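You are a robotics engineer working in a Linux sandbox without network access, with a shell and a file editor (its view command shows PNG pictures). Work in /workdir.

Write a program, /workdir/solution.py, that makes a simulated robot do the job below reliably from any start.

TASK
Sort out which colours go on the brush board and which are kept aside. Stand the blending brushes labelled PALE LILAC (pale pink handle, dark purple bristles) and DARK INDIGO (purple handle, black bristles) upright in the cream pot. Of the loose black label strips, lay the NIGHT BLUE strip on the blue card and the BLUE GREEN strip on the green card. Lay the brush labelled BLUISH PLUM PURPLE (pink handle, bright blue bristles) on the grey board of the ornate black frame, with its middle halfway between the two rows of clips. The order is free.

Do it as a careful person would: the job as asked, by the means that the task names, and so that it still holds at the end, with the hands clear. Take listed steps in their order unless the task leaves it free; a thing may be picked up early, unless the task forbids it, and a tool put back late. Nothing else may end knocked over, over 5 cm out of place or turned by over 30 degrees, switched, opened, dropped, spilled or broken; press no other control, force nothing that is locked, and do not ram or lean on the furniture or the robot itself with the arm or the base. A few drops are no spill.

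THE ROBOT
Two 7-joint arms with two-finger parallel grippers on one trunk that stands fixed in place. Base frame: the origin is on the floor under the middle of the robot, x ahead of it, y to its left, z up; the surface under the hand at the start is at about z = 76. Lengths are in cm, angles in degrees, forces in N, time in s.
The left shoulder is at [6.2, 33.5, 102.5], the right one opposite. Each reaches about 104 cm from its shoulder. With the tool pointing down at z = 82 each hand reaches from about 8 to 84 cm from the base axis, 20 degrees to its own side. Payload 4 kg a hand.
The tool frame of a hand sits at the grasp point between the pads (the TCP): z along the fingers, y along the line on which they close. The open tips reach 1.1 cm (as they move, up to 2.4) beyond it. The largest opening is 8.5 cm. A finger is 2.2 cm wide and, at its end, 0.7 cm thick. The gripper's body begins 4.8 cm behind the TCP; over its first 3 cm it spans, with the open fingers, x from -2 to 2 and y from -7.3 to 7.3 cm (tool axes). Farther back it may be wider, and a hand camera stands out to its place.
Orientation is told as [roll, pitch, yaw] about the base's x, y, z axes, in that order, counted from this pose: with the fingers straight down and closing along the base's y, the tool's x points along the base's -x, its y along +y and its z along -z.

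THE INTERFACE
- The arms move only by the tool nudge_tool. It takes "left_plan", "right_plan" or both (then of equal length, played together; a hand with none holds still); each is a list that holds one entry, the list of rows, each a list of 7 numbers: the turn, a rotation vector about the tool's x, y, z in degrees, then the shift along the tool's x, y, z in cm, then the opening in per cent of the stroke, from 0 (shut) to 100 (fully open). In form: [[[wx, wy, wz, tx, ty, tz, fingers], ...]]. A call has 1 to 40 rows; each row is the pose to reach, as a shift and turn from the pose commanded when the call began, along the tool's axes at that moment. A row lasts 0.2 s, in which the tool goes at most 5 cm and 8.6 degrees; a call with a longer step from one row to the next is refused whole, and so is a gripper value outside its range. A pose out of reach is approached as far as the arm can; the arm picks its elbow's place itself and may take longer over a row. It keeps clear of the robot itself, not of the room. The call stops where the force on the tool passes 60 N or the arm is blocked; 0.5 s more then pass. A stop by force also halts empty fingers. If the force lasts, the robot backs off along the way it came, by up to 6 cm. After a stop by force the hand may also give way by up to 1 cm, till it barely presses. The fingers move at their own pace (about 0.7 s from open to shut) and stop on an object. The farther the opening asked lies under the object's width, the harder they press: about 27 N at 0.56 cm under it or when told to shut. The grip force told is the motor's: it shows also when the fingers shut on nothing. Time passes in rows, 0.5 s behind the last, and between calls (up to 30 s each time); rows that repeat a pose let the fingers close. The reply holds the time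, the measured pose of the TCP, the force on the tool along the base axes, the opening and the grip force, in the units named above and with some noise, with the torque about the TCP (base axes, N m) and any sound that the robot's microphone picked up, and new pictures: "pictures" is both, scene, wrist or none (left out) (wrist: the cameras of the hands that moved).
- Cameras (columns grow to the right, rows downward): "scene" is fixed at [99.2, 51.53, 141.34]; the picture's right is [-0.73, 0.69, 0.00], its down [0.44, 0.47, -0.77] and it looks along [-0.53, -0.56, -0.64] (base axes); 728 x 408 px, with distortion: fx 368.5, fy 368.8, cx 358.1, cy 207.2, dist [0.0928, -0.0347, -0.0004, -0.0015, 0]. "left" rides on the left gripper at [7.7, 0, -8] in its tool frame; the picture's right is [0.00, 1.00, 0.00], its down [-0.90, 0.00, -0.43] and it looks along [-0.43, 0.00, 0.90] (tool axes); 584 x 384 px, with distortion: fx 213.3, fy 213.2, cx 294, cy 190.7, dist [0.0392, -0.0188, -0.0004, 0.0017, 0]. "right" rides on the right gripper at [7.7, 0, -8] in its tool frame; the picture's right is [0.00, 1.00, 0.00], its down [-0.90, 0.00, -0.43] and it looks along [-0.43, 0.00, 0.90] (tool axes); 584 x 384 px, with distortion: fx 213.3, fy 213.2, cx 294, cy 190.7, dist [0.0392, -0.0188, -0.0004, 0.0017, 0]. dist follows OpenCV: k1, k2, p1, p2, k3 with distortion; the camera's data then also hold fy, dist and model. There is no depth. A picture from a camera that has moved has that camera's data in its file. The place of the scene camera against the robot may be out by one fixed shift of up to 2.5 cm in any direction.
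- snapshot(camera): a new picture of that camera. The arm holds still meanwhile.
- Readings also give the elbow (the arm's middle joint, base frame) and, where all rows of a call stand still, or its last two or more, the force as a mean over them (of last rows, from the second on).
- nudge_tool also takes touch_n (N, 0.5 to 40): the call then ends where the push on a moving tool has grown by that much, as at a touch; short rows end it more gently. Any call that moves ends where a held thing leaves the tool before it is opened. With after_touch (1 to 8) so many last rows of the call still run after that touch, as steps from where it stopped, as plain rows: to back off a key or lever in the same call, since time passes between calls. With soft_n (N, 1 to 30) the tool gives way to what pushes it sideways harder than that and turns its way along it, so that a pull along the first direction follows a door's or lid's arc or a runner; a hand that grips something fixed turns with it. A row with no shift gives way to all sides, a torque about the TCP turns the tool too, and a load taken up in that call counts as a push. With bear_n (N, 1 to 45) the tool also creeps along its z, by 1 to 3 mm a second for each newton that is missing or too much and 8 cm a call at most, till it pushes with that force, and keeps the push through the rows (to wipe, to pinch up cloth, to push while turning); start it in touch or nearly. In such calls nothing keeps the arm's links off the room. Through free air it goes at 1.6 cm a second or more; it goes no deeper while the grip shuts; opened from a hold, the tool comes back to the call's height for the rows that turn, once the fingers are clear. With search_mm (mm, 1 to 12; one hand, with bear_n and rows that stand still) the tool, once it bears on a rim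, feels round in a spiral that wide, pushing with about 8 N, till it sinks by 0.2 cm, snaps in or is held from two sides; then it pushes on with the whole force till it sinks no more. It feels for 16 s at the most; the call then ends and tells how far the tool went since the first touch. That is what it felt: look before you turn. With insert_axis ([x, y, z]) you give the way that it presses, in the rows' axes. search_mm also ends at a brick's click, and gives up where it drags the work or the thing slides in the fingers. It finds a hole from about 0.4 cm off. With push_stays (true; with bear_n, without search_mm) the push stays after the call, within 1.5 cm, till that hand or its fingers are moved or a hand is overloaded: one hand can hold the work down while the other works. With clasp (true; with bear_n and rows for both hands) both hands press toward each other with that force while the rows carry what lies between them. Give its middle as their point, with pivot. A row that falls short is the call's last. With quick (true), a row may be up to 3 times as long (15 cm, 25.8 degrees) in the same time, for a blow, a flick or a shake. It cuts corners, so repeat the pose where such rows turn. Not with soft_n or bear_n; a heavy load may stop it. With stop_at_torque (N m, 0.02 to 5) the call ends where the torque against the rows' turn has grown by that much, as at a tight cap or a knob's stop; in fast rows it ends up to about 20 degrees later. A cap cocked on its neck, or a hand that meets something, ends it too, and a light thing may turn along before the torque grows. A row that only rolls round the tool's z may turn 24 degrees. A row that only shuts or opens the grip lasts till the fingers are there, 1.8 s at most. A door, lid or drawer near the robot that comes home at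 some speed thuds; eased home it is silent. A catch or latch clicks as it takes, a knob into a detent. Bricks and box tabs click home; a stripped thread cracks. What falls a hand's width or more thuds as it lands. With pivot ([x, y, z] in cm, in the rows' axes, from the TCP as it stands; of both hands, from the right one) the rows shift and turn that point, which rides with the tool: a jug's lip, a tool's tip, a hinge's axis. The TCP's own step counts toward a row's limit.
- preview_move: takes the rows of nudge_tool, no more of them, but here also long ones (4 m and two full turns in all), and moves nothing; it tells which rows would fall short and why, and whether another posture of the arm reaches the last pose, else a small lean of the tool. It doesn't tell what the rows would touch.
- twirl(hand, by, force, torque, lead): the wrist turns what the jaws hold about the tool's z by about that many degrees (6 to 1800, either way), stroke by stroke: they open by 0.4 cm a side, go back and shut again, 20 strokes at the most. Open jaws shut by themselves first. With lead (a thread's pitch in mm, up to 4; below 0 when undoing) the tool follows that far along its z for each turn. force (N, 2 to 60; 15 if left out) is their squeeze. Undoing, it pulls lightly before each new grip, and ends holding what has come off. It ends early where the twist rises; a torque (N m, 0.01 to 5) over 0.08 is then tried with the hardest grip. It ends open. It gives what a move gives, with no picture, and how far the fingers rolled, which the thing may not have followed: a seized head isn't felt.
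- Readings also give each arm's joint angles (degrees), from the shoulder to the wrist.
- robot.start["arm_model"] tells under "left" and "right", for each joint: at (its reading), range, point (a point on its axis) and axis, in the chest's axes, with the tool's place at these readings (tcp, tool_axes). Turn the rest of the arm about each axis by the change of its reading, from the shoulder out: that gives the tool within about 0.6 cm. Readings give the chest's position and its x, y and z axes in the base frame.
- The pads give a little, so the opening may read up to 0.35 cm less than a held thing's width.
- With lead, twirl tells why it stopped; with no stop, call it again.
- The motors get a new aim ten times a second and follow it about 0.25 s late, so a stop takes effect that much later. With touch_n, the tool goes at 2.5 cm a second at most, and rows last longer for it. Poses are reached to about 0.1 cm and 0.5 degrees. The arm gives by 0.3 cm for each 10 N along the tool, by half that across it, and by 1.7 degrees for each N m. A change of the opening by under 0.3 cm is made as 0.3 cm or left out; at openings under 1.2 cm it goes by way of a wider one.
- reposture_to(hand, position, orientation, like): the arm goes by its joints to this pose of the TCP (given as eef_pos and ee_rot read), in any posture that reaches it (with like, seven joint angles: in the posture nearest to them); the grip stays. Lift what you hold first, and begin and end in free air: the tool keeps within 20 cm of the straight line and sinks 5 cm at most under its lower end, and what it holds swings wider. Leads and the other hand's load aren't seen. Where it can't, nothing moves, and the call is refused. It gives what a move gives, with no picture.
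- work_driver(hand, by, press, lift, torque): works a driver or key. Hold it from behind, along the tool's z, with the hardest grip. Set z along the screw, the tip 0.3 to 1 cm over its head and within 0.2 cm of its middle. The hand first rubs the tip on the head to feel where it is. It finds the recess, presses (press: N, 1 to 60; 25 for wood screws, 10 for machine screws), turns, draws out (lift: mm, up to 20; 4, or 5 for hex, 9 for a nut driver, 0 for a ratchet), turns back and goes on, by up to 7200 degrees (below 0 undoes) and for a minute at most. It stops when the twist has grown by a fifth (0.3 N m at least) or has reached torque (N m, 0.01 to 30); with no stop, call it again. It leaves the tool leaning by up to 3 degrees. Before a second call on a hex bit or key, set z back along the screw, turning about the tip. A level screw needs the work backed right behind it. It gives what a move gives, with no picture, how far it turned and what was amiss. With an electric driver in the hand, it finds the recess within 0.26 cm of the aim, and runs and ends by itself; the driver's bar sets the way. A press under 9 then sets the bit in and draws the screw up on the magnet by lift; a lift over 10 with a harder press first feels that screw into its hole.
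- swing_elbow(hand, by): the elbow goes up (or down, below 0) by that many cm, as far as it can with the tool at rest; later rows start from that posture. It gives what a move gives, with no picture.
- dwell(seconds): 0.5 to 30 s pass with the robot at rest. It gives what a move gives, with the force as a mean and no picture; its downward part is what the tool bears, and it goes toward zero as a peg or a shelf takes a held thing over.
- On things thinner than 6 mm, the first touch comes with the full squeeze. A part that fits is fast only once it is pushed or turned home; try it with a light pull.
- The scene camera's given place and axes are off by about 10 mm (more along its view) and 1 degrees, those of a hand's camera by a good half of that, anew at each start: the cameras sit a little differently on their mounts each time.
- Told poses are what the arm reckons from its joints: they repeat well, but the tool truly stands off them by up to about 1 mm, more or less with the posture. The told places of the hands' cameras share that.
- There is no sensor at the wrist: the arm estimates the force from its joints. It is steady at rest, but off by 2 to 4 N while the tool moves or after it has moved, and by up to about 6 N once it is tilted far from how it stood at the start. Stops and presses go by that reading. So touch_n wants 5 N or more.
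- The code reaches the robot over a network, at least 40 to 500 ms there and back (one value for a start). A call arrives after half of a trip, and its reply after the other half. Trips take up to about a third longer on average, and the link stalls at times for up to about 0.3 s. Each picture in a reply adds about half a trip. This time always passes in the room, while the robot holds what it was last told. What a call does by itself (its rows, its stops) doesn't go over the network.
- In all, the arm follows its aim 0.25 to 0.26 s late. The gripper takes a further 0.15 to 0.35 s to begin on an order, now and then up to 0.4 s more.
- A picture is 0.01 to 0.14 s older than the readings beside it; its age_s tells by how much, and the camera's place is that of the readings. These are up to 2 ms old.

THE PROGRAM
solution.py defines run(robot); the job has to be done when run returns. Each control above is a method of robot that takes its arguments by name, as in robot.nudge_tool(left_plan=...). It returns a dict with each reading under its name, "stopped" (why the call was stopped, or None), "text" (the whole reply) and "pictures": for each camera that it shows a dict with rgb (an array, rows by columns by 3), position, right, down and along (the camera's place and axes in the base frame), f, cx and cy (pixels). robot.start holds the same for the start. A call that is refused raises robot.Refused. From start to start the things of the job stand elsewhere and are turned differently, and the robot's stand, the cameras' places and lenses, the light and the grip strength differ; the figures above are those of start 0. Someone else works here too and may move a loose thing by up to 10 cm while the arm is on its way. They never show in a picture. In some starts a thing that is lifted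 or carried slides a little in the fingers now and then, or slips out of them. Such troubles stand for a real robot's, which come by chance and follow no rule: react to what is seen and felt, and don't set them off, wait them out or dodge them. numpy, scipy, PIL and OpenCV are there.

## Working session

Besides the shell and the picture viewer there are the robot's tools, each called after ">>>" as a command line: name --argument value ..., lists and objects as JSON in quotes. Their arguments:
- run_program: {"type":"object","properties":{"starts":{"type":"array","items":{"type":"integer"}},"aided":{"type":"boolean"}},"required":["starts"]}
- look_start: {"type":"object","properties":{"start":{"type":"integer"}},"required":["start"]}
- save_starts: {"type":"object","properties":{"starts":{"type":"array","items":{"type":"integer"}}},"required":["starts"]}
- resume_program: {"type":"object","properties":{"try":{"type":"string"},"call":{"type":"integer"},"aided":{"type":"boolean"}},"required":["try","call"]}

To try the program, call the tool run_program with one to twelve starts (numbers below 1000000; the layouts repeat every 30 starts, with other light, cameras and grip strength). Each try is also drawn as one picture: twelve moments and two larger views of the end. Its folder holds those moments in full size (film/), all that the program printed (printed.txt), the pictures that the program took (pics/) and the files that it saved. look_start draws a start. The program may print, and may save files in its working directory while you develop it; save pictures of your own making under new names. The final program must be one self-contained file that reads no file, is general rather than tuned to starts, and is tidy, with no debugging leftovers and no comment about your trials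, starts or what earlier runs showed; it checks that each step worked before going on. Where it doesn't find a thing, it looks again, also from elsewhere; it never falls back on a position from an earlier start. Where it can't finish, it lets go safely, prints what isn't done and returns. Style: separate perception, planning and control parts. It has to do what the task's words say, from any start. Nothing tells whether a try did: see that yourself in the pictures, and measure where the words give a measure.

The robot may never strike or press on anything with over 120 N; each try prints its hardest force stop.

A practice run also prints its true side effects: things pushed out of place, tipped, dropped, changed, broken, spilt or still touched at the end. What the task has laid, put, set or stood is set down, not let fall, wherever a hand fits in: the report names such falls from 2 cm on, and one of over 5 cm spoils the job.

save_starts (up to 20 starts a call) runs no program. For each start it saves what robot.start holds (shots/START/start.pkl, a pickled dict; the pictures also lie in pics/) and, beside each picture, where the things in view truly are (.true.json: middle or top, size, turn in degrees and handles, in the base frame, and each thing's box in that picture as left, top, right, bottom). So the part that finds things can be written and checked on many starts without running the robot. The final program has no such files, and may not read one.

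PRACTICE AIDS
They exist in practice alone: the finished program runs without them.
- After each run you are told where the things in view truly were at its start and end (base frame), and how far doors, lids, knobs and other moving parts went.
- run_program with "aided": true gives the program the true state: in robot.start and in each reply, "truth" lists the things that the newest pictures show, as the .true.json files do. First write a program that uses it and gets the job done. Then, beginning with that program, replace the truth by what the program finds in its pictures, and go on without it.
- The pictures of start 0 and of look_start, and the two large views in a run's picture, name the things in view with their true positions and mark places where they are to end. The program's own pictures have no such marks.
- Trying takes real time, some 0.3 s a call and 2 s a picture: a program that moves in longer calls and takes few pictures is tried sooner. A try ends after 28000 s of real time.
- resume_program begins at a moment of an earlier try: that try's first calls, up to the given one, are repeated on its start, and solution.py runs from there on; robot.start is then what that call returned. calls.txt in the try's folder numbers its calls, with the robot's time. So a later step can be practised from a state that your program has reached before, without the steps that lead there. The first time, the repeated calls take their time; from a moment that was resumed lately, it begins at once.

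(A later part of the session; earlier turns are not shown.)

View /workdir/v/m.png

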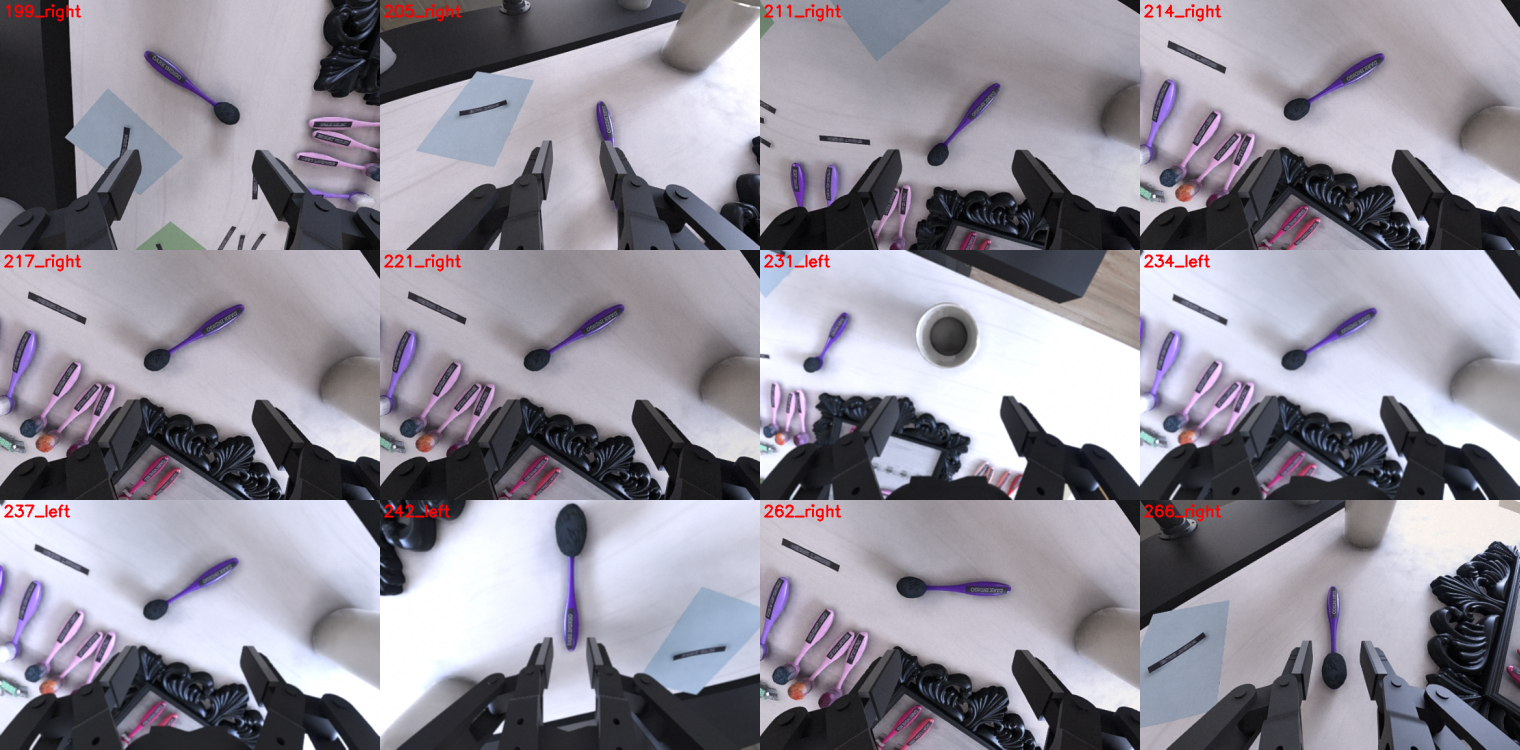

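>>> run_program --starts '[316,317,319,320,321,322,323,324]'

```text
start 316: the program ran to its end; ended at 557 s after 264 calls; force stops 0; side effects: none; picture: runs/034_start316/film.png
truly, at the start (base frame, cm): blending brush middle [67.5, 2.1, 77.2], turned 9.0 degrees; brush pot middle [33.7, 16.4, 81.0], turned -15.0 degrees; blending brush middle [67.2, -12.9, 77.2], turned 4.0 degrees; label strip middle [70.8, -28.6, 76.1], its own corners [[71.3, -25.3, 76.3], [69.5, -31.6, 76.3], [70.3, -31.9, 76.3], [72.1, -25.6, 76.3]], 100% lying open; blank card middle [37.1, -9.1, 76.0], turned 169.0 degrees; label strip middle [66.2, -25.6, 76.1], its own corners [[64.1, -22.5, 76.1], [67.5, -29.2, 76.1], [68.3, -28.7, 76.1], [64.9, -22.1, 76.1]], 100% lying open; blank card middle [35.0, -32.2, 76.0], turned -15.0 degrees; blending brush middle [67.6, -7.3, 77.2], turned 1.0 degrees; board middle top [84.5, 24.0, 76.9], turned -90.0 degrees; label strip middle [54.2, -23.7, 76.0], its own corners [[54.5, -20.0, 76.1], [53.0, -27.2, 76.1], [53.9, -27.4, 76.1], [55.4, -20.2, 76.1]], 100% lying open; label strip middle [57.4, -25.2, 76.1], its own corners [[56.5, -21.8, 76.2], [57.4, -28.7, 76.2], [58.3, -28.6, 76.2], [57.4, -21.7, 76.2]], 100% lying open; label strip middle [56.0, -10.0, 76.0], its own corners [[54.7, -6.5, 76.1], [56.5, -13.8, 76.1], [57.3, -13.5, 76.1], [55.5, -6.3, 76.1]], 100% lying open; label strip middle [60.2, -24.1, 76.1], its own corners [[60.3, -20.6, 76.2], [59.2, -27.5, 76.3], [60.1, -27.6, 76.3], [61.2, -20.7, 76.2]], 100% lying open; loose clip tongue middle [60.7, -36.7, 77.1], turned to -0.0 degrees (shut 0.0, open 28.0); loose clip tongue middle [58.0, -39.8, 77.1], turned to -0.0 degrees (shut 0.0, open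 28.0); adhesive clip middle [60.7, -36.8, 76.5], turned -78.0 degrees
truly, at the end (base frame, cm): blending brush middle [35.1, 20.4, 84.0], turned 76.0 degrees; brush pot middle [33.7, 16.4, 81.0], turned -15.0 degrees; blending brush middle [35.3, 12.5, 84.0], turned -62.0 degrees; label strip middle [37.2, -9.0, 76.2], its own corners [[37.4, -5.7, 76.3], [36.1, -12.1, 76.3], [37.0, -12.3, 76.3], [38.3, -5.9, 76.3]], 100% lying open; blank card middle [37.1, -9.1, 76.0], turned 169.0 degrees; label strip middle [35.0, -32.2, 76.1], its own corners [[33.6, -28.7, 76.2], [35.5, -35.9, 76.2], [36.4, -35.7, 76.2], [34.5, -28.5, 76.2]], 100% lying open; blank card middle [35.0, -32.2, 76.0], turned -15.0 degrees; blending brush middle [82.7, 24.0, 78.1], turned 90.0 degrees; board middle top [84.5, 24.0, 76.9], turned -90.0 degrees
truly, parts that move: loose clip tongue turns from 0 (shut) to 28 (open) degrees: -0 at the start, -0 to -0 on the way, -0 at the end; loose clip tongue turns from 0 (shut) to 28 (open) degrees: -0 at the start, -0 to -0 on the way, -0 at the end; loose clip tongue turns from 0 (shut) to 28 (open) degrees: -0 at the start, -0 to -0 on the way, -0 at the end; third lower clip tongue turns from 0 (shut) to 28 (open) degrees: -0 at the start, -0 to -0 on the way, -0 at the end; fourth lower clip tongue turns from 0 (shut) to 28 (open) degrees: -0 at the start, -0 to -0 on the way, -0 at the end; fifth lower clip tongue turns from 0 (shut) to 28 (open) degrees: -0 at the start, -0 to -0 on the way, -0 at the end; second lower clip tongue turns from 0 (shut) to 28 (open) degrees: -0 at the start, -0 to -0 on the way, -0 at the end; sixth lower clip tongue turns from 0 (shut) to 28 (open) degrees: -0 at the start, -0 to -0 on the way, -0 at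 the end
done: BLUISH PLUM PURPLE to the grey board
done: NIGHT BLUE to the blue card
done: BLUE GREEN to the green card
done: DARK INDIGO to the cream pot
done: PALE LILAC to the cream pot

start 317: the program ran to its end; ended at 502 s after 261 calls; force stops 0; side effects: none; picture: runs/034_start317/film.png
truly, at the start (base frame, cm): blending brush middle [62.5, 2.1, 77.2], turned 9.0 degrees; brush pot middle [38.9, 19.5, 81.0], turned 10.0 degrees; blending brush middle [62.2, -12.9, 77.2], turned 4.0 degrees; label strip middle [65.8, -28.6, 76.1], its own corners [[66.3, -25.3, 76.3], [64.5, -31.6, 76.3], [65.3, -31.9, 76.3], [67.1, -25.6, 76.3]], 100% lying open; blank card middle [28.8, 5.3, 76.0], turned -82.0 degrees; label strip middle [61.2, -25.6, 76.1], its own corners [[59.1, -22.5, 76.1], [62.5, -29.2, 76.1], [63.3, -28.7, 76.1], [59.9, -22.1, 76.1]], 100% lying open; blank card middle [36.8, -25.1, 76.0], turned 45.0 degrees; blending brush middle [62.6, -7.3, 77.2], turned 1.0 degrees; board middle top [79.5, 24.0, 76.9], turned -90.0 degrees; label strip middle [49.2, -23.7, 76.0], its own corners [[49.5, -20.0, 76.1], [48.0, -27.2, 76.1], [48.9, -27.4, 76.1], [50.4, -20.2, 76.1]], 100% lying open; blending brush middle [67.2, 14.5, 78.1], turned -1.0 degrees; label strip middle [52.4, -25.2, 76.1], its own corners [[51.5, -21.8, 76.2], [52.4, -28.7, 76.2], [53.3, -28.6, 76.2], [52.4, -21.7, 76.2]], 100% lying open; blending brush middle [67.9, 18.0, 78.1], turned 2.0 degrees; sixth lower clip tongue middle [70.4, 14.3, 77.6], turned to -0.0 degrees (shut 0.0, open 28.0); label strip middle [51.0, -10.0, 76.0], its own corners [[49.7, -6.5, 76.1], [51.5, -13.8, 76.1], [52.3, -13.5, 76.1], [50.5, -6.3, 76.1]], 100% lying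 open; fifth lower clip tongue middle [70.7, 17.9, 77.6], turned to -0.0 degrees (shut 0.0, open 28.0)
truly, at the end (base frame, cm): blending brush middle [40.9, 23.2, 84.0], turned 53.0 degrees; brush pot middle [38.9, 19.5, 81.0], turned 10.0 degrees; blending brush middle [36.1, 16.3, 84.0], turned -141.0 degrees; label strip middle [28.6, 5.2, 76.2], its own corners [[27.6, 8.4, 76.3], [28.6, 1.9, 76.3], [29.5, 2.0, 76.3], [28.5, 8.5, 76.3]], 100% lying open; blank card middle [28.8, 5.3, 76.0], turned -82.0 degrees; label strip middle [36.9, -25.2, 76.1], its own corners [[33.9, -22.9, 76.2], [39.2, -28.2, 76.2], [39.8, -27.6, 76.2], [34.5, -22.2, 76.2]], 100% lying open; blank card middle [36.8, -25.1, 76.0], turned 45.0 degrees; blending brush middle [78.1, 24.3, 78.1], turned 90.0 degrees; board middle top [79.5, 24.0, 76.9], turned -90.0 degrees
truly, parts that move: sixth lower clip tongue turns from 0 (shut) to 28 (open) degrees: -0 at the start, -0 to -0 on the way, -0 at the end; fifth lower clip tongue turns from 0 (shut) to 28 (open) degrees: -0 at the start, -0 to -0 on the way, -0 at the end; loose clip tongue turns from 0 (shut) to 28 (open) degrees: -0 at the start, -0 to -0 on the way, -0 at the end; loose clip tongue turns from 0 (shut) to 28 (open) degrees: -0 at the start, -0 to -0 on the way, -0 at the end; loose clip tongue turns from 0 (shut) to 28 (open) degrees: -0 at the start, -0 to -0 on the way, -0 at the end; third lower clip tongue turns from 0 (shut) to 28 (open) degrees: -0 at the start, -0 to -0 on the way, -0 at the end; fourth lower clip tongue turns from 0 (shut) to 28 (open) degrees: -0 at the start, -0 to -0 on the way, -0 at the end; second lower clip tongue turns from 0 (shut) to 28 (open) degrees: -0 at the start, -0 to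 -0 on the way, -0 at the end
done: BLUISH PLUM PURPLE to the grey board
done: NIGHT BLUE to the blue card
done: BLUE GREEN to the green card
done: DARK INDIGO to the cream pot
done: PALE LILAC to the cream pot

start 319: the program ran to its end; ended at 596 s after 282 calls; force stops 0; side effects: none; picture: runs/034_start319/film.png
truly, at the start (base frame, cm): blending brush middle [62.5, 2.1, 77.2], turned 9.0 degrees; brush pot middle [38.6, 36.3, 81.0], turned 9.0 degrees; blending brush middle [62.2, -12.9, 77.2], turned 4.0 degrees; label strip middle [65.8, -28.6, 76.1], its own corners [[66.3, -25.3, 76.3], [64.5, -31.6, 76.3], [65.3, -31.9, 76.3], [67.1, -25.6, 76.3]], 100% lying open; blank card middle [30.6, -6.6, 76.0], turned 29.0 degrees; label strip middle [61.2, -25.6, 76.1], its own corners [[59.1, -22.5, 76.1], [62.5, -29.2, 76.1], [63.3, -28.7, 76.1], [59.9, -22.1, 76.1]], 100% lying open; blank card middle [30.3, -30.0, 76.0], turned 12.0 degrees; blending brush middle [62.6, -7.3, 77.2], turned 1.0 degrees; board middle top [79.5, 24.0, 76.9], turned -90.0 degrees; label strip middle [49.2, -23.7, 76.0], its own corners [[49.5, -20.0, 76.1], [48.0, -27.2, 76.1], [48.9, -27.4, 76.1], [50.4, -20.2, 76.1]], 100% lying open; label strip middle [52.4, -25.2, 76.1], its own corners [[51.5, -21.8, 76.2], [52.4, -28.7, 76.2], [53.3, -28.6, 76.2], [52.4, -21.7, 76.2]], 100% lying open; loose clip tongue middle [55.7, -36.7, 77.1], turned to -0.0 degrees (shut 0.0, open 28.0); loose clip tongue middle [53.0, -39.8, 77.1], turned to -0.0 degrees (shut 0.0, open 28.0); label strip middle [55.2, -24.1, 76.1], its own corners [[55.3, -20.6, 76.2], [54.2, -27.5, 76.3], [55.1, -27.6, 76.3], [56.2, -20.7, 76.2]], 100% lying open; adhesive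 clip middle [55.7, -36.8, 76.5], turned -78.0 degrees; adhesive clip middle [53.1, -39.8, 76.5], turned -10.0 degrees
truly, at the end (base frame, cm): blending brush middle [38.6, 40.6, 84.0], turned 94.0 degrees; brush pot middle [38.6, 36.3, 81.0], turned 9.0 degrees; blending brush middle [36.4, 32.7, 84.0], turned -109.0 degrees; label strip middle [30.5, -6.7, 76.2], its own corners [[30.1, -3.4, 76.3], [30.1, -9.9, 76.3], [31.0, -9.9, 76.3], [31.0, -3.4, 76.3]], 100% lying open; blank card middle [30.6, -6.6, 76.0], turned 29.0 degrees; label strip middle [30.2, -30.2, 76.1], its own corners [[29.1, -26.6, 76.2], [30.5, -33.9, 76.2], [31.4, -33.7, 76.2], [29.9, -26.4, 76.2]], 100% lying open; blank card middle [30.3, -30.0, 76.0], turned 12.0 degrees; blending brush middle [77.6, 24.2, 78.1], turned 90.0 degrees; board middle top [79.5, 24.0, 76.9], turned -90.0 degrees; blank card middle [60.0, 71.5, 76.0], turned -86.0 degrees
truly, parts that move: loose clip tongue turns from 0 (shut) to 28 (open) degrees: -0 at the start, -0 to -0 on the way, -0 at the end; loose clip tongue turns from 0 (shut) to 28 (open) degrees: -0 at the start, -0 to -0 on the way, -0 at the end; third lower clip tongue turns from 0 (shut) to 28 (open) degrees: -0 at the start, -0 to -0 on the way, -0 at the end; fourth lower clip tongue turns from 0 (shut) to 28 (open) degrees: -0 at the start, -0 to -0 on the way, -0 at the end; fifth lower clip tongue turns from 0 (shut) to 28 (open) degrees: -0 at the start, -0 to -0 on the way, -0 at the end; second lower clip tongue turns from 0 (shut) to 28 (open) degrees: -0 at the start, -0 to -0 on the way, -0 at the end; sixth lower clip tongue turns from 0 (shut) to 28 (open) degrees: -0 at the start, -0 to -0 on the way, -0 at the end; first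 lower clip tongue turns from 0 (shut) to 28 (open) degrees: -0 at the start, -0 to -0 on the way, -0 at the end
done: BLUISH PLUM PURPLE to the grey board
done: NIGHT BLUE to the blue card
done: BLUE GREEN to the green card
done: DARK INDIGO to the cream pot
done: PALE LILAC to the cream pot

start 320: the program ran to its end; ended at 535 s after 275 calls; force stops 0; side effects: none; picture: runs/034_start320/film.png
truly, at the start (base frame, cm): blending brush middle [62.5, 2.1, 77.2], turned 9.0 degrees; brush pot middle [27.1, 13.4, 81.0], turned 25.0 degrees; blending brush middle [62.2, -12.9, 77.2], turned 4.0 degrees; label strip middle [65.8, -28.6, 76.1], its own corners [[66.3, -25.3, 76.3], [64.5, -31.6, 76.3], [65.3, -31.9, 76.3], [67.1, -25.6, 76.3]], 100% lying open; blank card middle [39.2, -5.9, 76.0], turned 0.0 degrees; label strip middle [61.2, -25.6, 76.1], its own corners [[59.1, -22.5, 76.1], [62.5, -29.2, 76.1], [63.3, -28.7, 76.1], [59.9, -22.1, 76.1]], 100% lying open; blank card middle [27.2, -33.5, 76.0], turned 99.0 degrees; blending brush middle [62.6, -7.3, 77.2], turned 1.0 degrees; board middle top [79.5, 24.0, 76.9], turned -90.0 degrees; label strip middle [49.2, -23.7, 76.0], its own corners [[49.5, -20.0, 76.1], [48.0, -27.2, 76.1], [48.9, -27.4, 76.1], [50.4, -20.2, 76.1]], 100% lying open; label strip middle [52.4, -25.2, 76.1], its own corners [[51.5, -21.8, 76.2], [52.4, -28.7, 76.2], [53.3, -28.6, 76.2], [52.4, -21.7, 76.2]], 100% lying open; label strip middle [55.2, -24.1, 76.1], its own corners [[55.3, -20.6, 76.2], [54.2, -27.5, 76.3], [55.1, -27.6, 76.3], [56.2, -20.7, 76.2]], 100% lying open; label strip middle [51.0, -10.0, 76.0], its own corners [[49.7, -6.5, 76.1], [51.5, -13.8, 76.1], [52.3, -13.5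, 76.1], [50.5, -6.3, 76.1]], 100% lying open; loose clip tongue middle [55.7, -36.7, 77.1], turned to -0.0 degrees (shut 0.0, open 28.0); loose clip tongue middle [53.0, -39.8, 77.1], turned to -0.0 degrees (shut 0.0, open 28.0); adhesive clip middle [55.7, -36.8, 76.5], turned -78.0 degrees
truly, at the end (base frame, cm): blending brush middle [29.2, 17.1, 84.0], turned 64.0 degrees; brush pot middle [27.1, 13.4, 81.0], turned 25.0 degrees; blending brush middle [28.4, 9.4, 84.0], turned -63.0 degrees; label strip middle [39.2, -5.8, 76.2], its own corners [[38.7, -2.5, 76.3], [38.8, -9.1, 76.3], [39.7, -9.0, 76.3], [39.6, -2.5, 76.3]], 100% lying open; blank card middle [39.2, -5.9, 76.0], turned 0.0 degrees; label strip middle [27.0, -33.4, 76.1], its own corners [[26.0, -29.8, 76.2], [27.1, -37.2, 76.2], [27.9, -37.1, 76.2], [26.8, -29.6, 76.2]], 100% lying open; blank card middle [27.2, -33.5, 76.0], turned 99.0 degrees; blending brush middle [78.1, 24.0, 78.1], turned 90.0 degrees; board middle top [79.5, 24.0, 76.9], turned -90.0 degrees; blank card middle [60.0, 71.5, 76.0], turned -86.0 degrees
truly, parts that move: loose clip tongue turns from 0 (shut) to 28 (open) degrees: -0 at the start, -0 to -0 on the way, -0 at the end; loose clip tongue turns from 0 (shut) to 28 (open) degrees: -0 at the start, -0 to -0 on the way, -0 at the end; fifth lower clip tongue turns from 0 (shut) to 28 (open) degrees: -0 at the start, -0 to -0 on the way, -0 at the end; sixth lower clip tongue turns from 0 (shut) to 28 (open) degrees: -0 at the start, -0 to -0 on the way, -0 at the end; third lower clip tongue turns from 0 (shut) to 28 (open) degrees: -0 at the start, -0 to -0 on the way, -0 at the end; fourth lower clip tongue turns from 0 (shut) to 28 (open) degrees: -0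 at the start, -0 to -0 on the way, -0 at the end; second lower clip tongue turns from 0 (shut) to 28 (open) degrees: -0 at the start, -0 to -0 on the way, -0 at the end; first upper clip tongue turns from 0 (shut) to 28 (open) degrees: -0 at the start, -0 to -0 on the way, -0 at the end
done: BLUISH PLUM PURPLE to the grey board
done: NIGHT BLUE to the blue card
done: BLUE GREEN to the green card
done: DARK INDIGO to the cream pot
done: PALE LILAC to the cream pot

start 321: the program ran to its end; ended at 531 s after 279 calls; force stops 0; side effects: none; picture: runs/034_start321/film.png
truly, at the start (base frame, cm): blending brush middle [62.5, 2.1, 77.2], turned 9.0 degrees; brush pot middle [31.8, 34.8, 81.0], turned -93.0 degrees; blending brush middle [62.2, -12.9, 77.2], turned 4.0 degrees; label strip middle [65.8, -28.6, 76.1], its own corners [[66.3, -25.3, 76.3], [64.5, -31.6, 76.3], [65.3, -31.9, 76.3], [67.1, -25.6, 76.3]], 100% lying open; blank card middle [29.8, -5.6, 76.0], turned 179.0 degrees; label strip middle [61.2, -25.6, 76.1], its own corners [[59.1, -22.5, 76.1], [62.5, -29.2, 76.1], [63.3, -28.7, 76.1], [59.9, -22.1, 76.1]], 100% lying open; blank card middle [28.0, -35.6, 76.0], turned -133.0 degrees; blending brush middle [62.6, -7.3, 77.2], turned 1.0 degrees; board middle top [79.5, 24.0, 76.9], turned -90.0 degrees; label strip middle [49.2, -23.7, 76.0], its own corners [[49.5, -20.0, 76.1], [48.0, -27.2, 76.1], [48.9, -27.4, 76.1], [50.4, -20.2, 76.1]], 100% lying open; label strip middle [52.4, -25.2, 76.1], its own corners [[51.5, -21.8, 76.2], [52.4, -28.7, 76.2], [53.3, -28.6, 76.2], [52.4, -21.7, 76.2]], 100% lying open; label strip middle [55.2, -24.1, 76.1], its own corners [[55.3, -20.6, 76.2], [54.2, -27.5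, 76.3], [55.1, -27.6, 76.3], [56.2, -20.7, 76.2]], 100% lying open; label strip middle [51.0, -10.0, 76.0], its own corners [[49.7, -6.5, 76.1], [51.5, -13.8, 76.1], [52.3, -13.5, 76.1], [50.5, -6.3, 76.1]], 100% lying open; loose clip tongue middle [55.7, -36.7, 77.1], turned to -0.0 degrees (shut 0.0, open 28.0); loose clip tongue middle [53.0, -39.8, 77.1], turned to -0.0 degrees (shut 0.0, open 28.0); adhesive clip middle [55.7, -36.8, 76.5], turned -78.0 degrees
truly, at the end (base frame, cm): blending brush middle [31.0, 30.8, 84.0], turned -97.0 degrees; brush pot middle [31.8, 34.9, 81.0], turned -93.0 degrees; blending brush middle [31.0, 39.1, 84.0], turned 95.0 degrees; label strip middle [29.7, -5.7, 76.2], its own corners [[29.3, -2.4, 76.3], [29.3, -9.0, 76.3], [30.2, -9.0, 76.3], [30.2, -2.4, 76.3]], 100% lying open; blank card middle [29.8, -5.6, 76.0], turned 179.0 degrees; label strip middle [27.9, -35.7, 76.1], its own corners [[26.4, -32.2, 76.2], [28.5, -39.4, 76.2], [29.4, -39.1, 76.2], [27.3, -32.0, 76.2]], 100% lying open; blank card middle [28.0, -35.6, 76.0], turned -133.0 degrees; blending brush middle [78.0, 24.2, 78.1], turned 89.0 degrees; board middle top [79.5, 24.0, 76.9], turned -90.0 degrees; blank card middle [60.0, 71.5, 76.0], turned -86.0 degrees
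truly, parts that move: loose clip tongue turns from 0 (shut) to 28 (open) degrees: -0 at the start, -0 to -0 on the way, -0 at the end; loose clip tongue turns from 0 (shut) to 28 (open) degrees: -0 at the start, -0 to -0 on the way, -0 at the end; third lower clip tongue turns from 0 (shut) to 28 (open) degrees: -0 at the start, -0 to -0 on the way, -0 at the end; fourth lower clip tongue turns from 0 (shut) to 28 (open) degrees: -0 at the start, -0 to -0 on the way, -0 at the end; fifth lower clip tongue turns from 0 (shut) to 28 (open) degrees: -0 at the start, -0 to -0 on the way, -0 at the end; second lower clip tongue turns from 0 (shut) to 28 (open) degrees: -0 at the start, -0 to -0 on the way, -0 at the end; sixth lower clip tongue turns from 0 (shut) to 28 (open) degrees: -0 at the start, -0 to -0 on the way, -0 at the end; first lower clip tongue turns from 0 (shut) to 28 (open) degrees: -0 at the start, -0 to -0 on the way, -0 at the end
done: BLUISH PLUM PURPLE to the grey board
done: NIGHT BLUE to the blue card
done: BLUE GREEN to the green card
done: DARK INDIGO to the cream pot
done: PALE LILAC to the cream pot

start 322: the program ran to its end; ended at 563 s after 271 calls; force stops 0; side effects: none; picture: runs/034_start322/film.png
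truly, at the start (base frame, cm): blending brush middle [67.5, 7.1, 77.2], turned 9.0 degrees; brush pot middle [34.9, 32.2, 81.0], turned 67.0 degrees; blending brush middle [67.2, -7.9, 77.2], turned 4.0 degrees; label strip middle [70.8, -23.6, 76.1], its own corners [[71.3, -20.3, 76.3], [69.5, -26.6, 76.3], [70.3, -26.9, 76.3], [72.1, -20.6, 76.3]], 100% lying open; blank card middle [43.0, -1.2, 76.0], turned 40.0 degrees; label strip middle [66.2, -20.6, 76.1], its own corners [[64.1, -17.5, 76.1], [67.5, -24.2, 76.1], [68.3, -23.7, 76.1], [64.9, -17.1, 76.1]], 100% lying open; blank card middle [39.5, -30.3, 76.0], turned 72.0 degrees; blending brush middle [67.6, -2.3, 77.2], turned 1.0 degrees; board middle top [84.5, 29.0, 76.9], turned -90.0 degrees; label strip middle [56.0, -5.0, 76.0], its own corners [[54.7, -1.5, 76.1], [56.5, -8.8, 76.1], [57.3, -8.5, 76.1], [55.5, -1.3, 76.1]], 100% lying open; label strip middle [54.2, -18.7, 76.0], its own corners [[54.5, -15.0, 76.1], [53.0, -22.2, 76.1], [53.9, -22.4, 76.1], [55.4, -15.2, 76.1]], 100% lying open; label strip middle [57.4, -20.2, 76.1], its own corners [[56.5, -16.8, 76.2], [57.4, -23.7, 76.2], [58.3, -23.6, 76.2], [57.4, -16.7, 76.2]], 100% lying open; loose clip tongue middle [58.0, -34.8, 77.1], turned to -0.0 degrees (shut 0.0, open 28.0); label strip middle [60.2, -19.1, 76.1], its own corners [[60.3, -15.6, 76.2], [59.2, -22.5, 76.3], [60.1, -22.6, 76.3], [61.2, -15.7, 76.2]], 100% lying open; loose clip tongue middle [60.7, -31.7, 77.1], turned to -0.0 degrees (shut 0.0, open 28.0); adhesive clip middle [58.1, -34.8, 76.5], turned -10.0 degrees
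truly, at the end (base frame, cm): blending brush middle [35.6, 36.4, 84.0], turned 72.0 degrees; brush pot middle [34.9, 32.2, 81.0], turned 67.0 degrees; blending brush middle [33.0, 28.4, 84.0], turned -135.0 degrees; label strip middle [43.1, -1.1, 76.1], its own corners [[43.8, 2.1, 76.3], [41.5, -4.0, 76.3], [42.3, -4.3, 76.3], [44.6, 1.8, 76.3]], 100% lying open; blank card middle [43.0, -1.2, 76.0], turned 40.0 degrees; label strip middle [39.4, -30.3, 76.1], its own corners [[36.6, -27.8, 76.2], [41.6, -33.4, 76.2], [42.3, -32.8, 76.2], [37.3, -27.2, 76.2]], 100% lying open; blank card middle [39.5, -30.3, 76.0], turned 72.0 degrees; blending brush middle [83.1, 28.9, 78.1], turned 90.0 degrees; board middle top [84.5, 29.0, 76.9], turned -90.0 degrees
truly, parts that move: loose clip tongue turns from 0 (shut) to 28 (open) degrees: -0 at the start, -0 to -0 on the way, -0 at the end; loose clip tongue turns from 0 (shut) to 28 (open) degrees: -0 at the start, -0 to -0 on the way, -0 at the end; loose clip tongue turns from 0 (shut) to 28 (open) degrees: -0 at the start, -0 to -0 on the way, -0 at the end; sixth lower clip tongue turns from 0 (shut) to 28 (open) degrees: -0 at the start, -0 to -0 on the way, -0 at the end; fifth lower clip tongue turns from 0 (shut) to 28 (open) degrees: -0 at the start, -0 to -0 on the way, -0 at the end; fourth lower clip tongue turns from 0 (shut) to 28 (open) degrees: -0 at the start, -0 to -0 on the way, -0 at the end; third lower clip tongue turns from 0 (shut) to 28 (open) degrees: -0 at the start, -0 to -0 on the way, -0 at the end; second lower clip tongue turns from 0 (shut) to 28 (open) degrees: -0 at the start, -0 to -0 on the way, -0 at the end
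done: BLUISH PLUM PURPLE to the grey board
done: NIGHT BLUE to the blue card
done: BLUE GREEN to the green card
done: DARK INDIGO to the cream pot
done: PALE LILAC to the cream pot

start 323: the program ran to its end; ended at 670 s after 294 calls; force stops 0; side effects: none; picture: runs/034_start323/film.png
truly, at the start (base frame, cm): blending brush middle [62.5, 2.1, 77.2], turned 9.0 degrees; brush pot middle [37.0, 28.3, 81.0], turned -80.0 degrees; blending brush middle [62.2, -12.9, 77.2], turned 4.0 degrees; label strip middle [65.8, -28.6, 76.1], its own corners [[66.3, -25.3, 76.3], [64.5, -31.6, 76.3], [65.3, -31.9, 76.3], [67.1, -25.6, 76.3]], 100% lying open; blank card middle [32.3, -0.1, 76.0], turned 2.0 degrees; label strip middle [61.2, -25.6, 76.1], its own corners [[59.1, -22.5, 76.1], [62.5, -29.2, 76.1], [63.3, -28.7, 76.1], [59.9, -22.1, 76.1]], 100% lying open; blank card middle [29.4, -17.8, 76.0], turned -40.0 degrees; blending brush middle [62.6, -7.3, 77.2], turned 1.0 degrees; board middle top [79.5, 24.0, 76.9], turned -90.0 degrees; blending brush middle [67.2, 14.5, 78.1], turned -1.0 degrees; blending brush middle [67.9, 18.0, 78.1], turned 2.0 degrees
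truly, at the end (base frame, cm): blending brush middle [36.4, 32.5, 84.0], turned 96.0 degrees; brush pot middle [37.0, 28.3, 81.0], turned -80.0 degrees; blending brush middle [33.1, 26.8, 84.0], turned -165.0 degrees; label strip middle [32.1, -0.1, 76.2], its own corners [[31.4, 3.2, 76.3], [31.8, -3.4, 76.3], [32.7, -3.3, 76.3], [32.3, 3.2, 76.3]], 100% lying open; blank card middle [32.3, -0.1, 76.0], turned 2.0 degrees; label strip middle [29.2, -17.7, 76.1], its own corners [[26.1, -15.6, 76.2], [31.8, -20.4, 76.2], [32.4, -19.7, 76.2], [26.6, -14.9, 76.2]], 100% lying open; blank card middle [29.4, -17.8, 76.0], turned -40.0 degrees; blending brush middle [78.1, 23.9, 78.1], turned 90.0 degrees; board middle top [79.5, 24.0, 76.9], turned -90.0 degrees; blank card middle [60.0, 71.5, 76.0], turned -86.0 degrees
truly, parts that move: loose clip tongue turns from 0 (shut) to 28 (open) degrees: -0 at the start, -0 to -0 on the way, -0 at the end; loose clip tongue turns from 0 (shut) to 28 (open) degrees: -0 at the start, -0 to -0 on the way, -0 at the end; third lower clip tongue turns from 0 (shut) to 28 (open) degrees: -0 at the start, -0 to -0 on the way, -0 at the end; fourth lower clip tongue turns from 0 (shut) to 28 (open) degrees: -0 at the start, -0 to -0 on the way, -0 at the end; fifth lower clip tongue turns from 0 (shut) to 28 (open) degrees: -0 at the start, -0 to -0 on the way, -0 at the end; second lower clip tongue turns from 0 (shut) to 28 (open) degrees: -0 at the start, -0 to -0 on the way, -0 at the end; sixth lower clip tongue turns from 0 (shut) to 28 (open) degrees: -0 at the start, -0 to -0 on the way, -0 at the end; first upper clip tongue turns from 0 (shut) to 28 (open) degrees: -0 at the start, -0 to -0 on the way, -0 at the end
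DARK INDIGO: stopped in row 14 (left hand): the held thing left the tool; the commanded pose is now the measured one
done: BLUISH PLUM PURPLE to the grey board
done: NIGHT BLUE to the blue card
done: BLUE GREEN to the green card
done: DARK INDIGO to the cream pot
done: PALE LILAC to the cream pot

start 324: the program ran to its end; ended at 572 s after 267 calls; force stops 0; side effects: none; picture: runs/034_start324/film.png
truly, at the start (base frame, cm): blending brush middle [62.5, 7.1, 77.2], turned 9.0 degrees; brush pot middle [26.4, 30.1, 81.0], turned -119.0 degrees; blending brush middle [62.2, -7.9, 77.2], turned 4.0 degrees; label strip middle [65.8, -23.6, 76.1], its own corners [[66.3, -20.3, 76.3], [64.5, -26.6, 76.3], [65.3, -26.9, 76.3], [67.1, -20.6, 76.3]], 100% lying open; blank card middle [36.1, 7.6, 76.0], turned 151.0 degrees; label strip middle [61.2, -20.6, 76.1], its own corners [[59.1, -17.5, 76.1], [62.5, -24.2, 76.1], [63.3, -23.7, 76.1], [59.9, -17.1, 76.1]], 100% lying open; blank card middle [35.8, -33.0, 76.0], turned 82.0 degrees; blending brush middle [62.6, -2.3, 77.2], turned 1.0 degrees; board middle top [79.5, 29.0, 76.9], turned -90.0 degrees; label strip middle [49.2, -18.7, 76.0], its own corners [[49.5, -15.0, 76.1], [48.0, -22.2, 76.1], [48.9, -22.4, 76.1], [50.4, -15.2, 76.1]], 100% lying open; label strip middle [52.4, -20.2, 76.1], its own corners [[51.5, -16.8, 76.2], [52.4, -23.7, 76.2], [53.3, -23.6, 76.2], [52.4, -16.7, 76.2]], 100% lying open; label strip middle [51.0, -5.0, 76.0], its own corners [[49.7, -1.5, 76.1], [51.5, -8.8, 76.1], [52.3, -8.5, 76.1], [50.5, -1.3, 76.1]], 100% lying open
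truly, at the end (base frame, cm): blending brush middle [25.7, 26.1, 84.0], turned -99.0 degrees; brush pot middle [26.4, 30.2, 81.0], turned -119.0 degrees; blending brush middle [27.1, 34.4, 84.0], turned 83.0 degrees; label strip middle [36.0, 7.5, 76.2], its own corners [[35.5, 10.8, 76.3], [35.6, 4.2, 76.3], [36.5, 4.3, 76.3], [36.4, 10.8, 76.3]], 100% lying open; blank card middle [36.1, 7.6, 76.0], turned 151.0 degrees; label strip middle [35.8, -33.1, 76.1], its own corners [[34.0, -29.7, 76.2], [36.8, -36.7, 76.2], [37.6, -36.4, 76.2], [34.8, -29.4, 76.2]], 100% lying open; blank card middle [35.8, -33.0, 76.0], turned 82.0 degrees; blending brush middle [78.2, 29.1, 78.1], turned 90.0 degrees; board middle top [79.5, 29.0, 76.9], turned -90.0 degrees
truly, parts that move: loose clip tongue turns from 0 (shut) to 28 (open) degrees: -0 at the start, -0 to -0 on the way, -0 at the end; loose clip tongue turns from 0 (shut) to 28 (open) degrees: -0 at the start, -0 to -0 on the way, -0 at the end; loose clip tongue turns from 0 (shut) to 28 (open) degrees: -0 at the start, -0 to -0 on the way, -0 at the end; fifth lower clip tongue turns from 0 (shut) to 28 (open) degrees: -0 at the start, -0 to -0 on the way, -0 at the end; sixth lower clip tongue turns from 0 (shut) to 28 (open) degrees: -0 at the start, -0 to -0 on the way, -0 at the end; fourth lower clip tongue turns from 0 (shut) to 28 (open) degrees: -0 at the start, -0 to -0 on the way, -0 at the end; third lower clip tongue turns from 0 (shut) to 28 (open) degrees: -0 at the start, -0 to -0 on the way, -0 at the end; second lower clip tongue turns from 0 (shut) to 28 (open) degrees: -0 at the start, -0 to -0 on the way, -0 at the end
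done: BLUISH PLUM PURPLE to the grey board
done: NIGHT BLUE to the blue card
done: BLUE GREEN to the green card
done: DARK INDIGO to the cream pot
done: PALE LILAC to the cream pot
```

View /workdir/runs/034_start323/film.png

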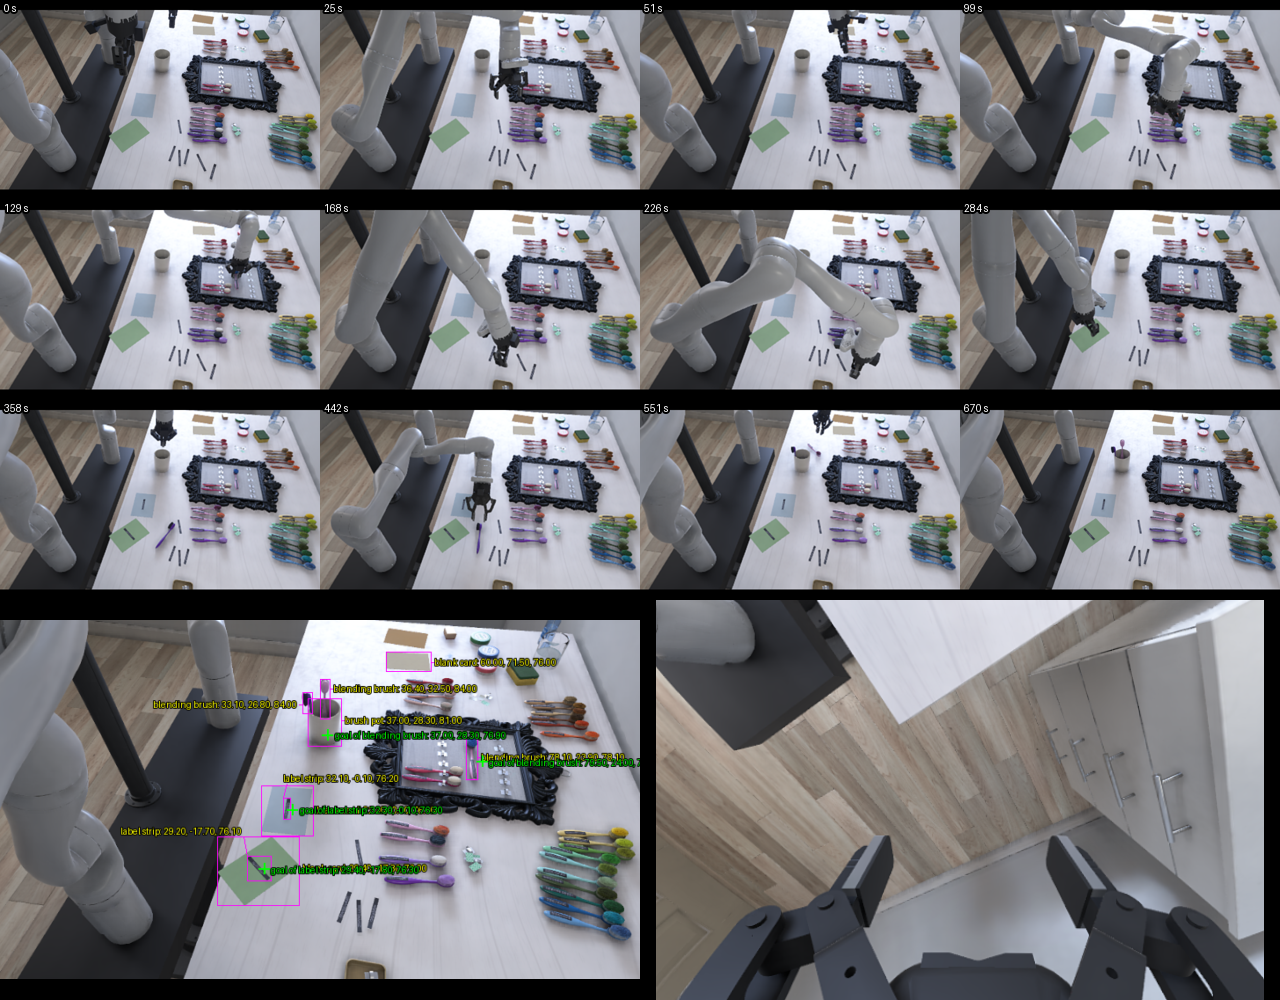

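```bash
cd /workdir && md5sum solution.py runs/034_start323/solution.py runs/032_start121/solution.py && grep -nE 'open\(|pickle|truth|imwrite|print\(|start [0-9]|trial' solution.py; wc -l solution.py
```

```text
66e2ed1da1fd018a1f54fb579507bc23  solution.py
66e2ed1da1fd018a1f54fb579507bc23  runs/034_start323/solution.py
66e2ed1da1fd018a1f54fb579507bc23  runs/032_start121/solution.py
202:    def footprint(self, z):
215:        area = view.footprint(z) if area is None else area
2126:            print(f"{item.name}: {trouble}")
2151:            print(f"{'done' if item in self.done else 'NOT DONE'}: {item.name} to the {goal.name}")
2159:        print(f"stopped early: {trouble}")
2161 solution.py
```

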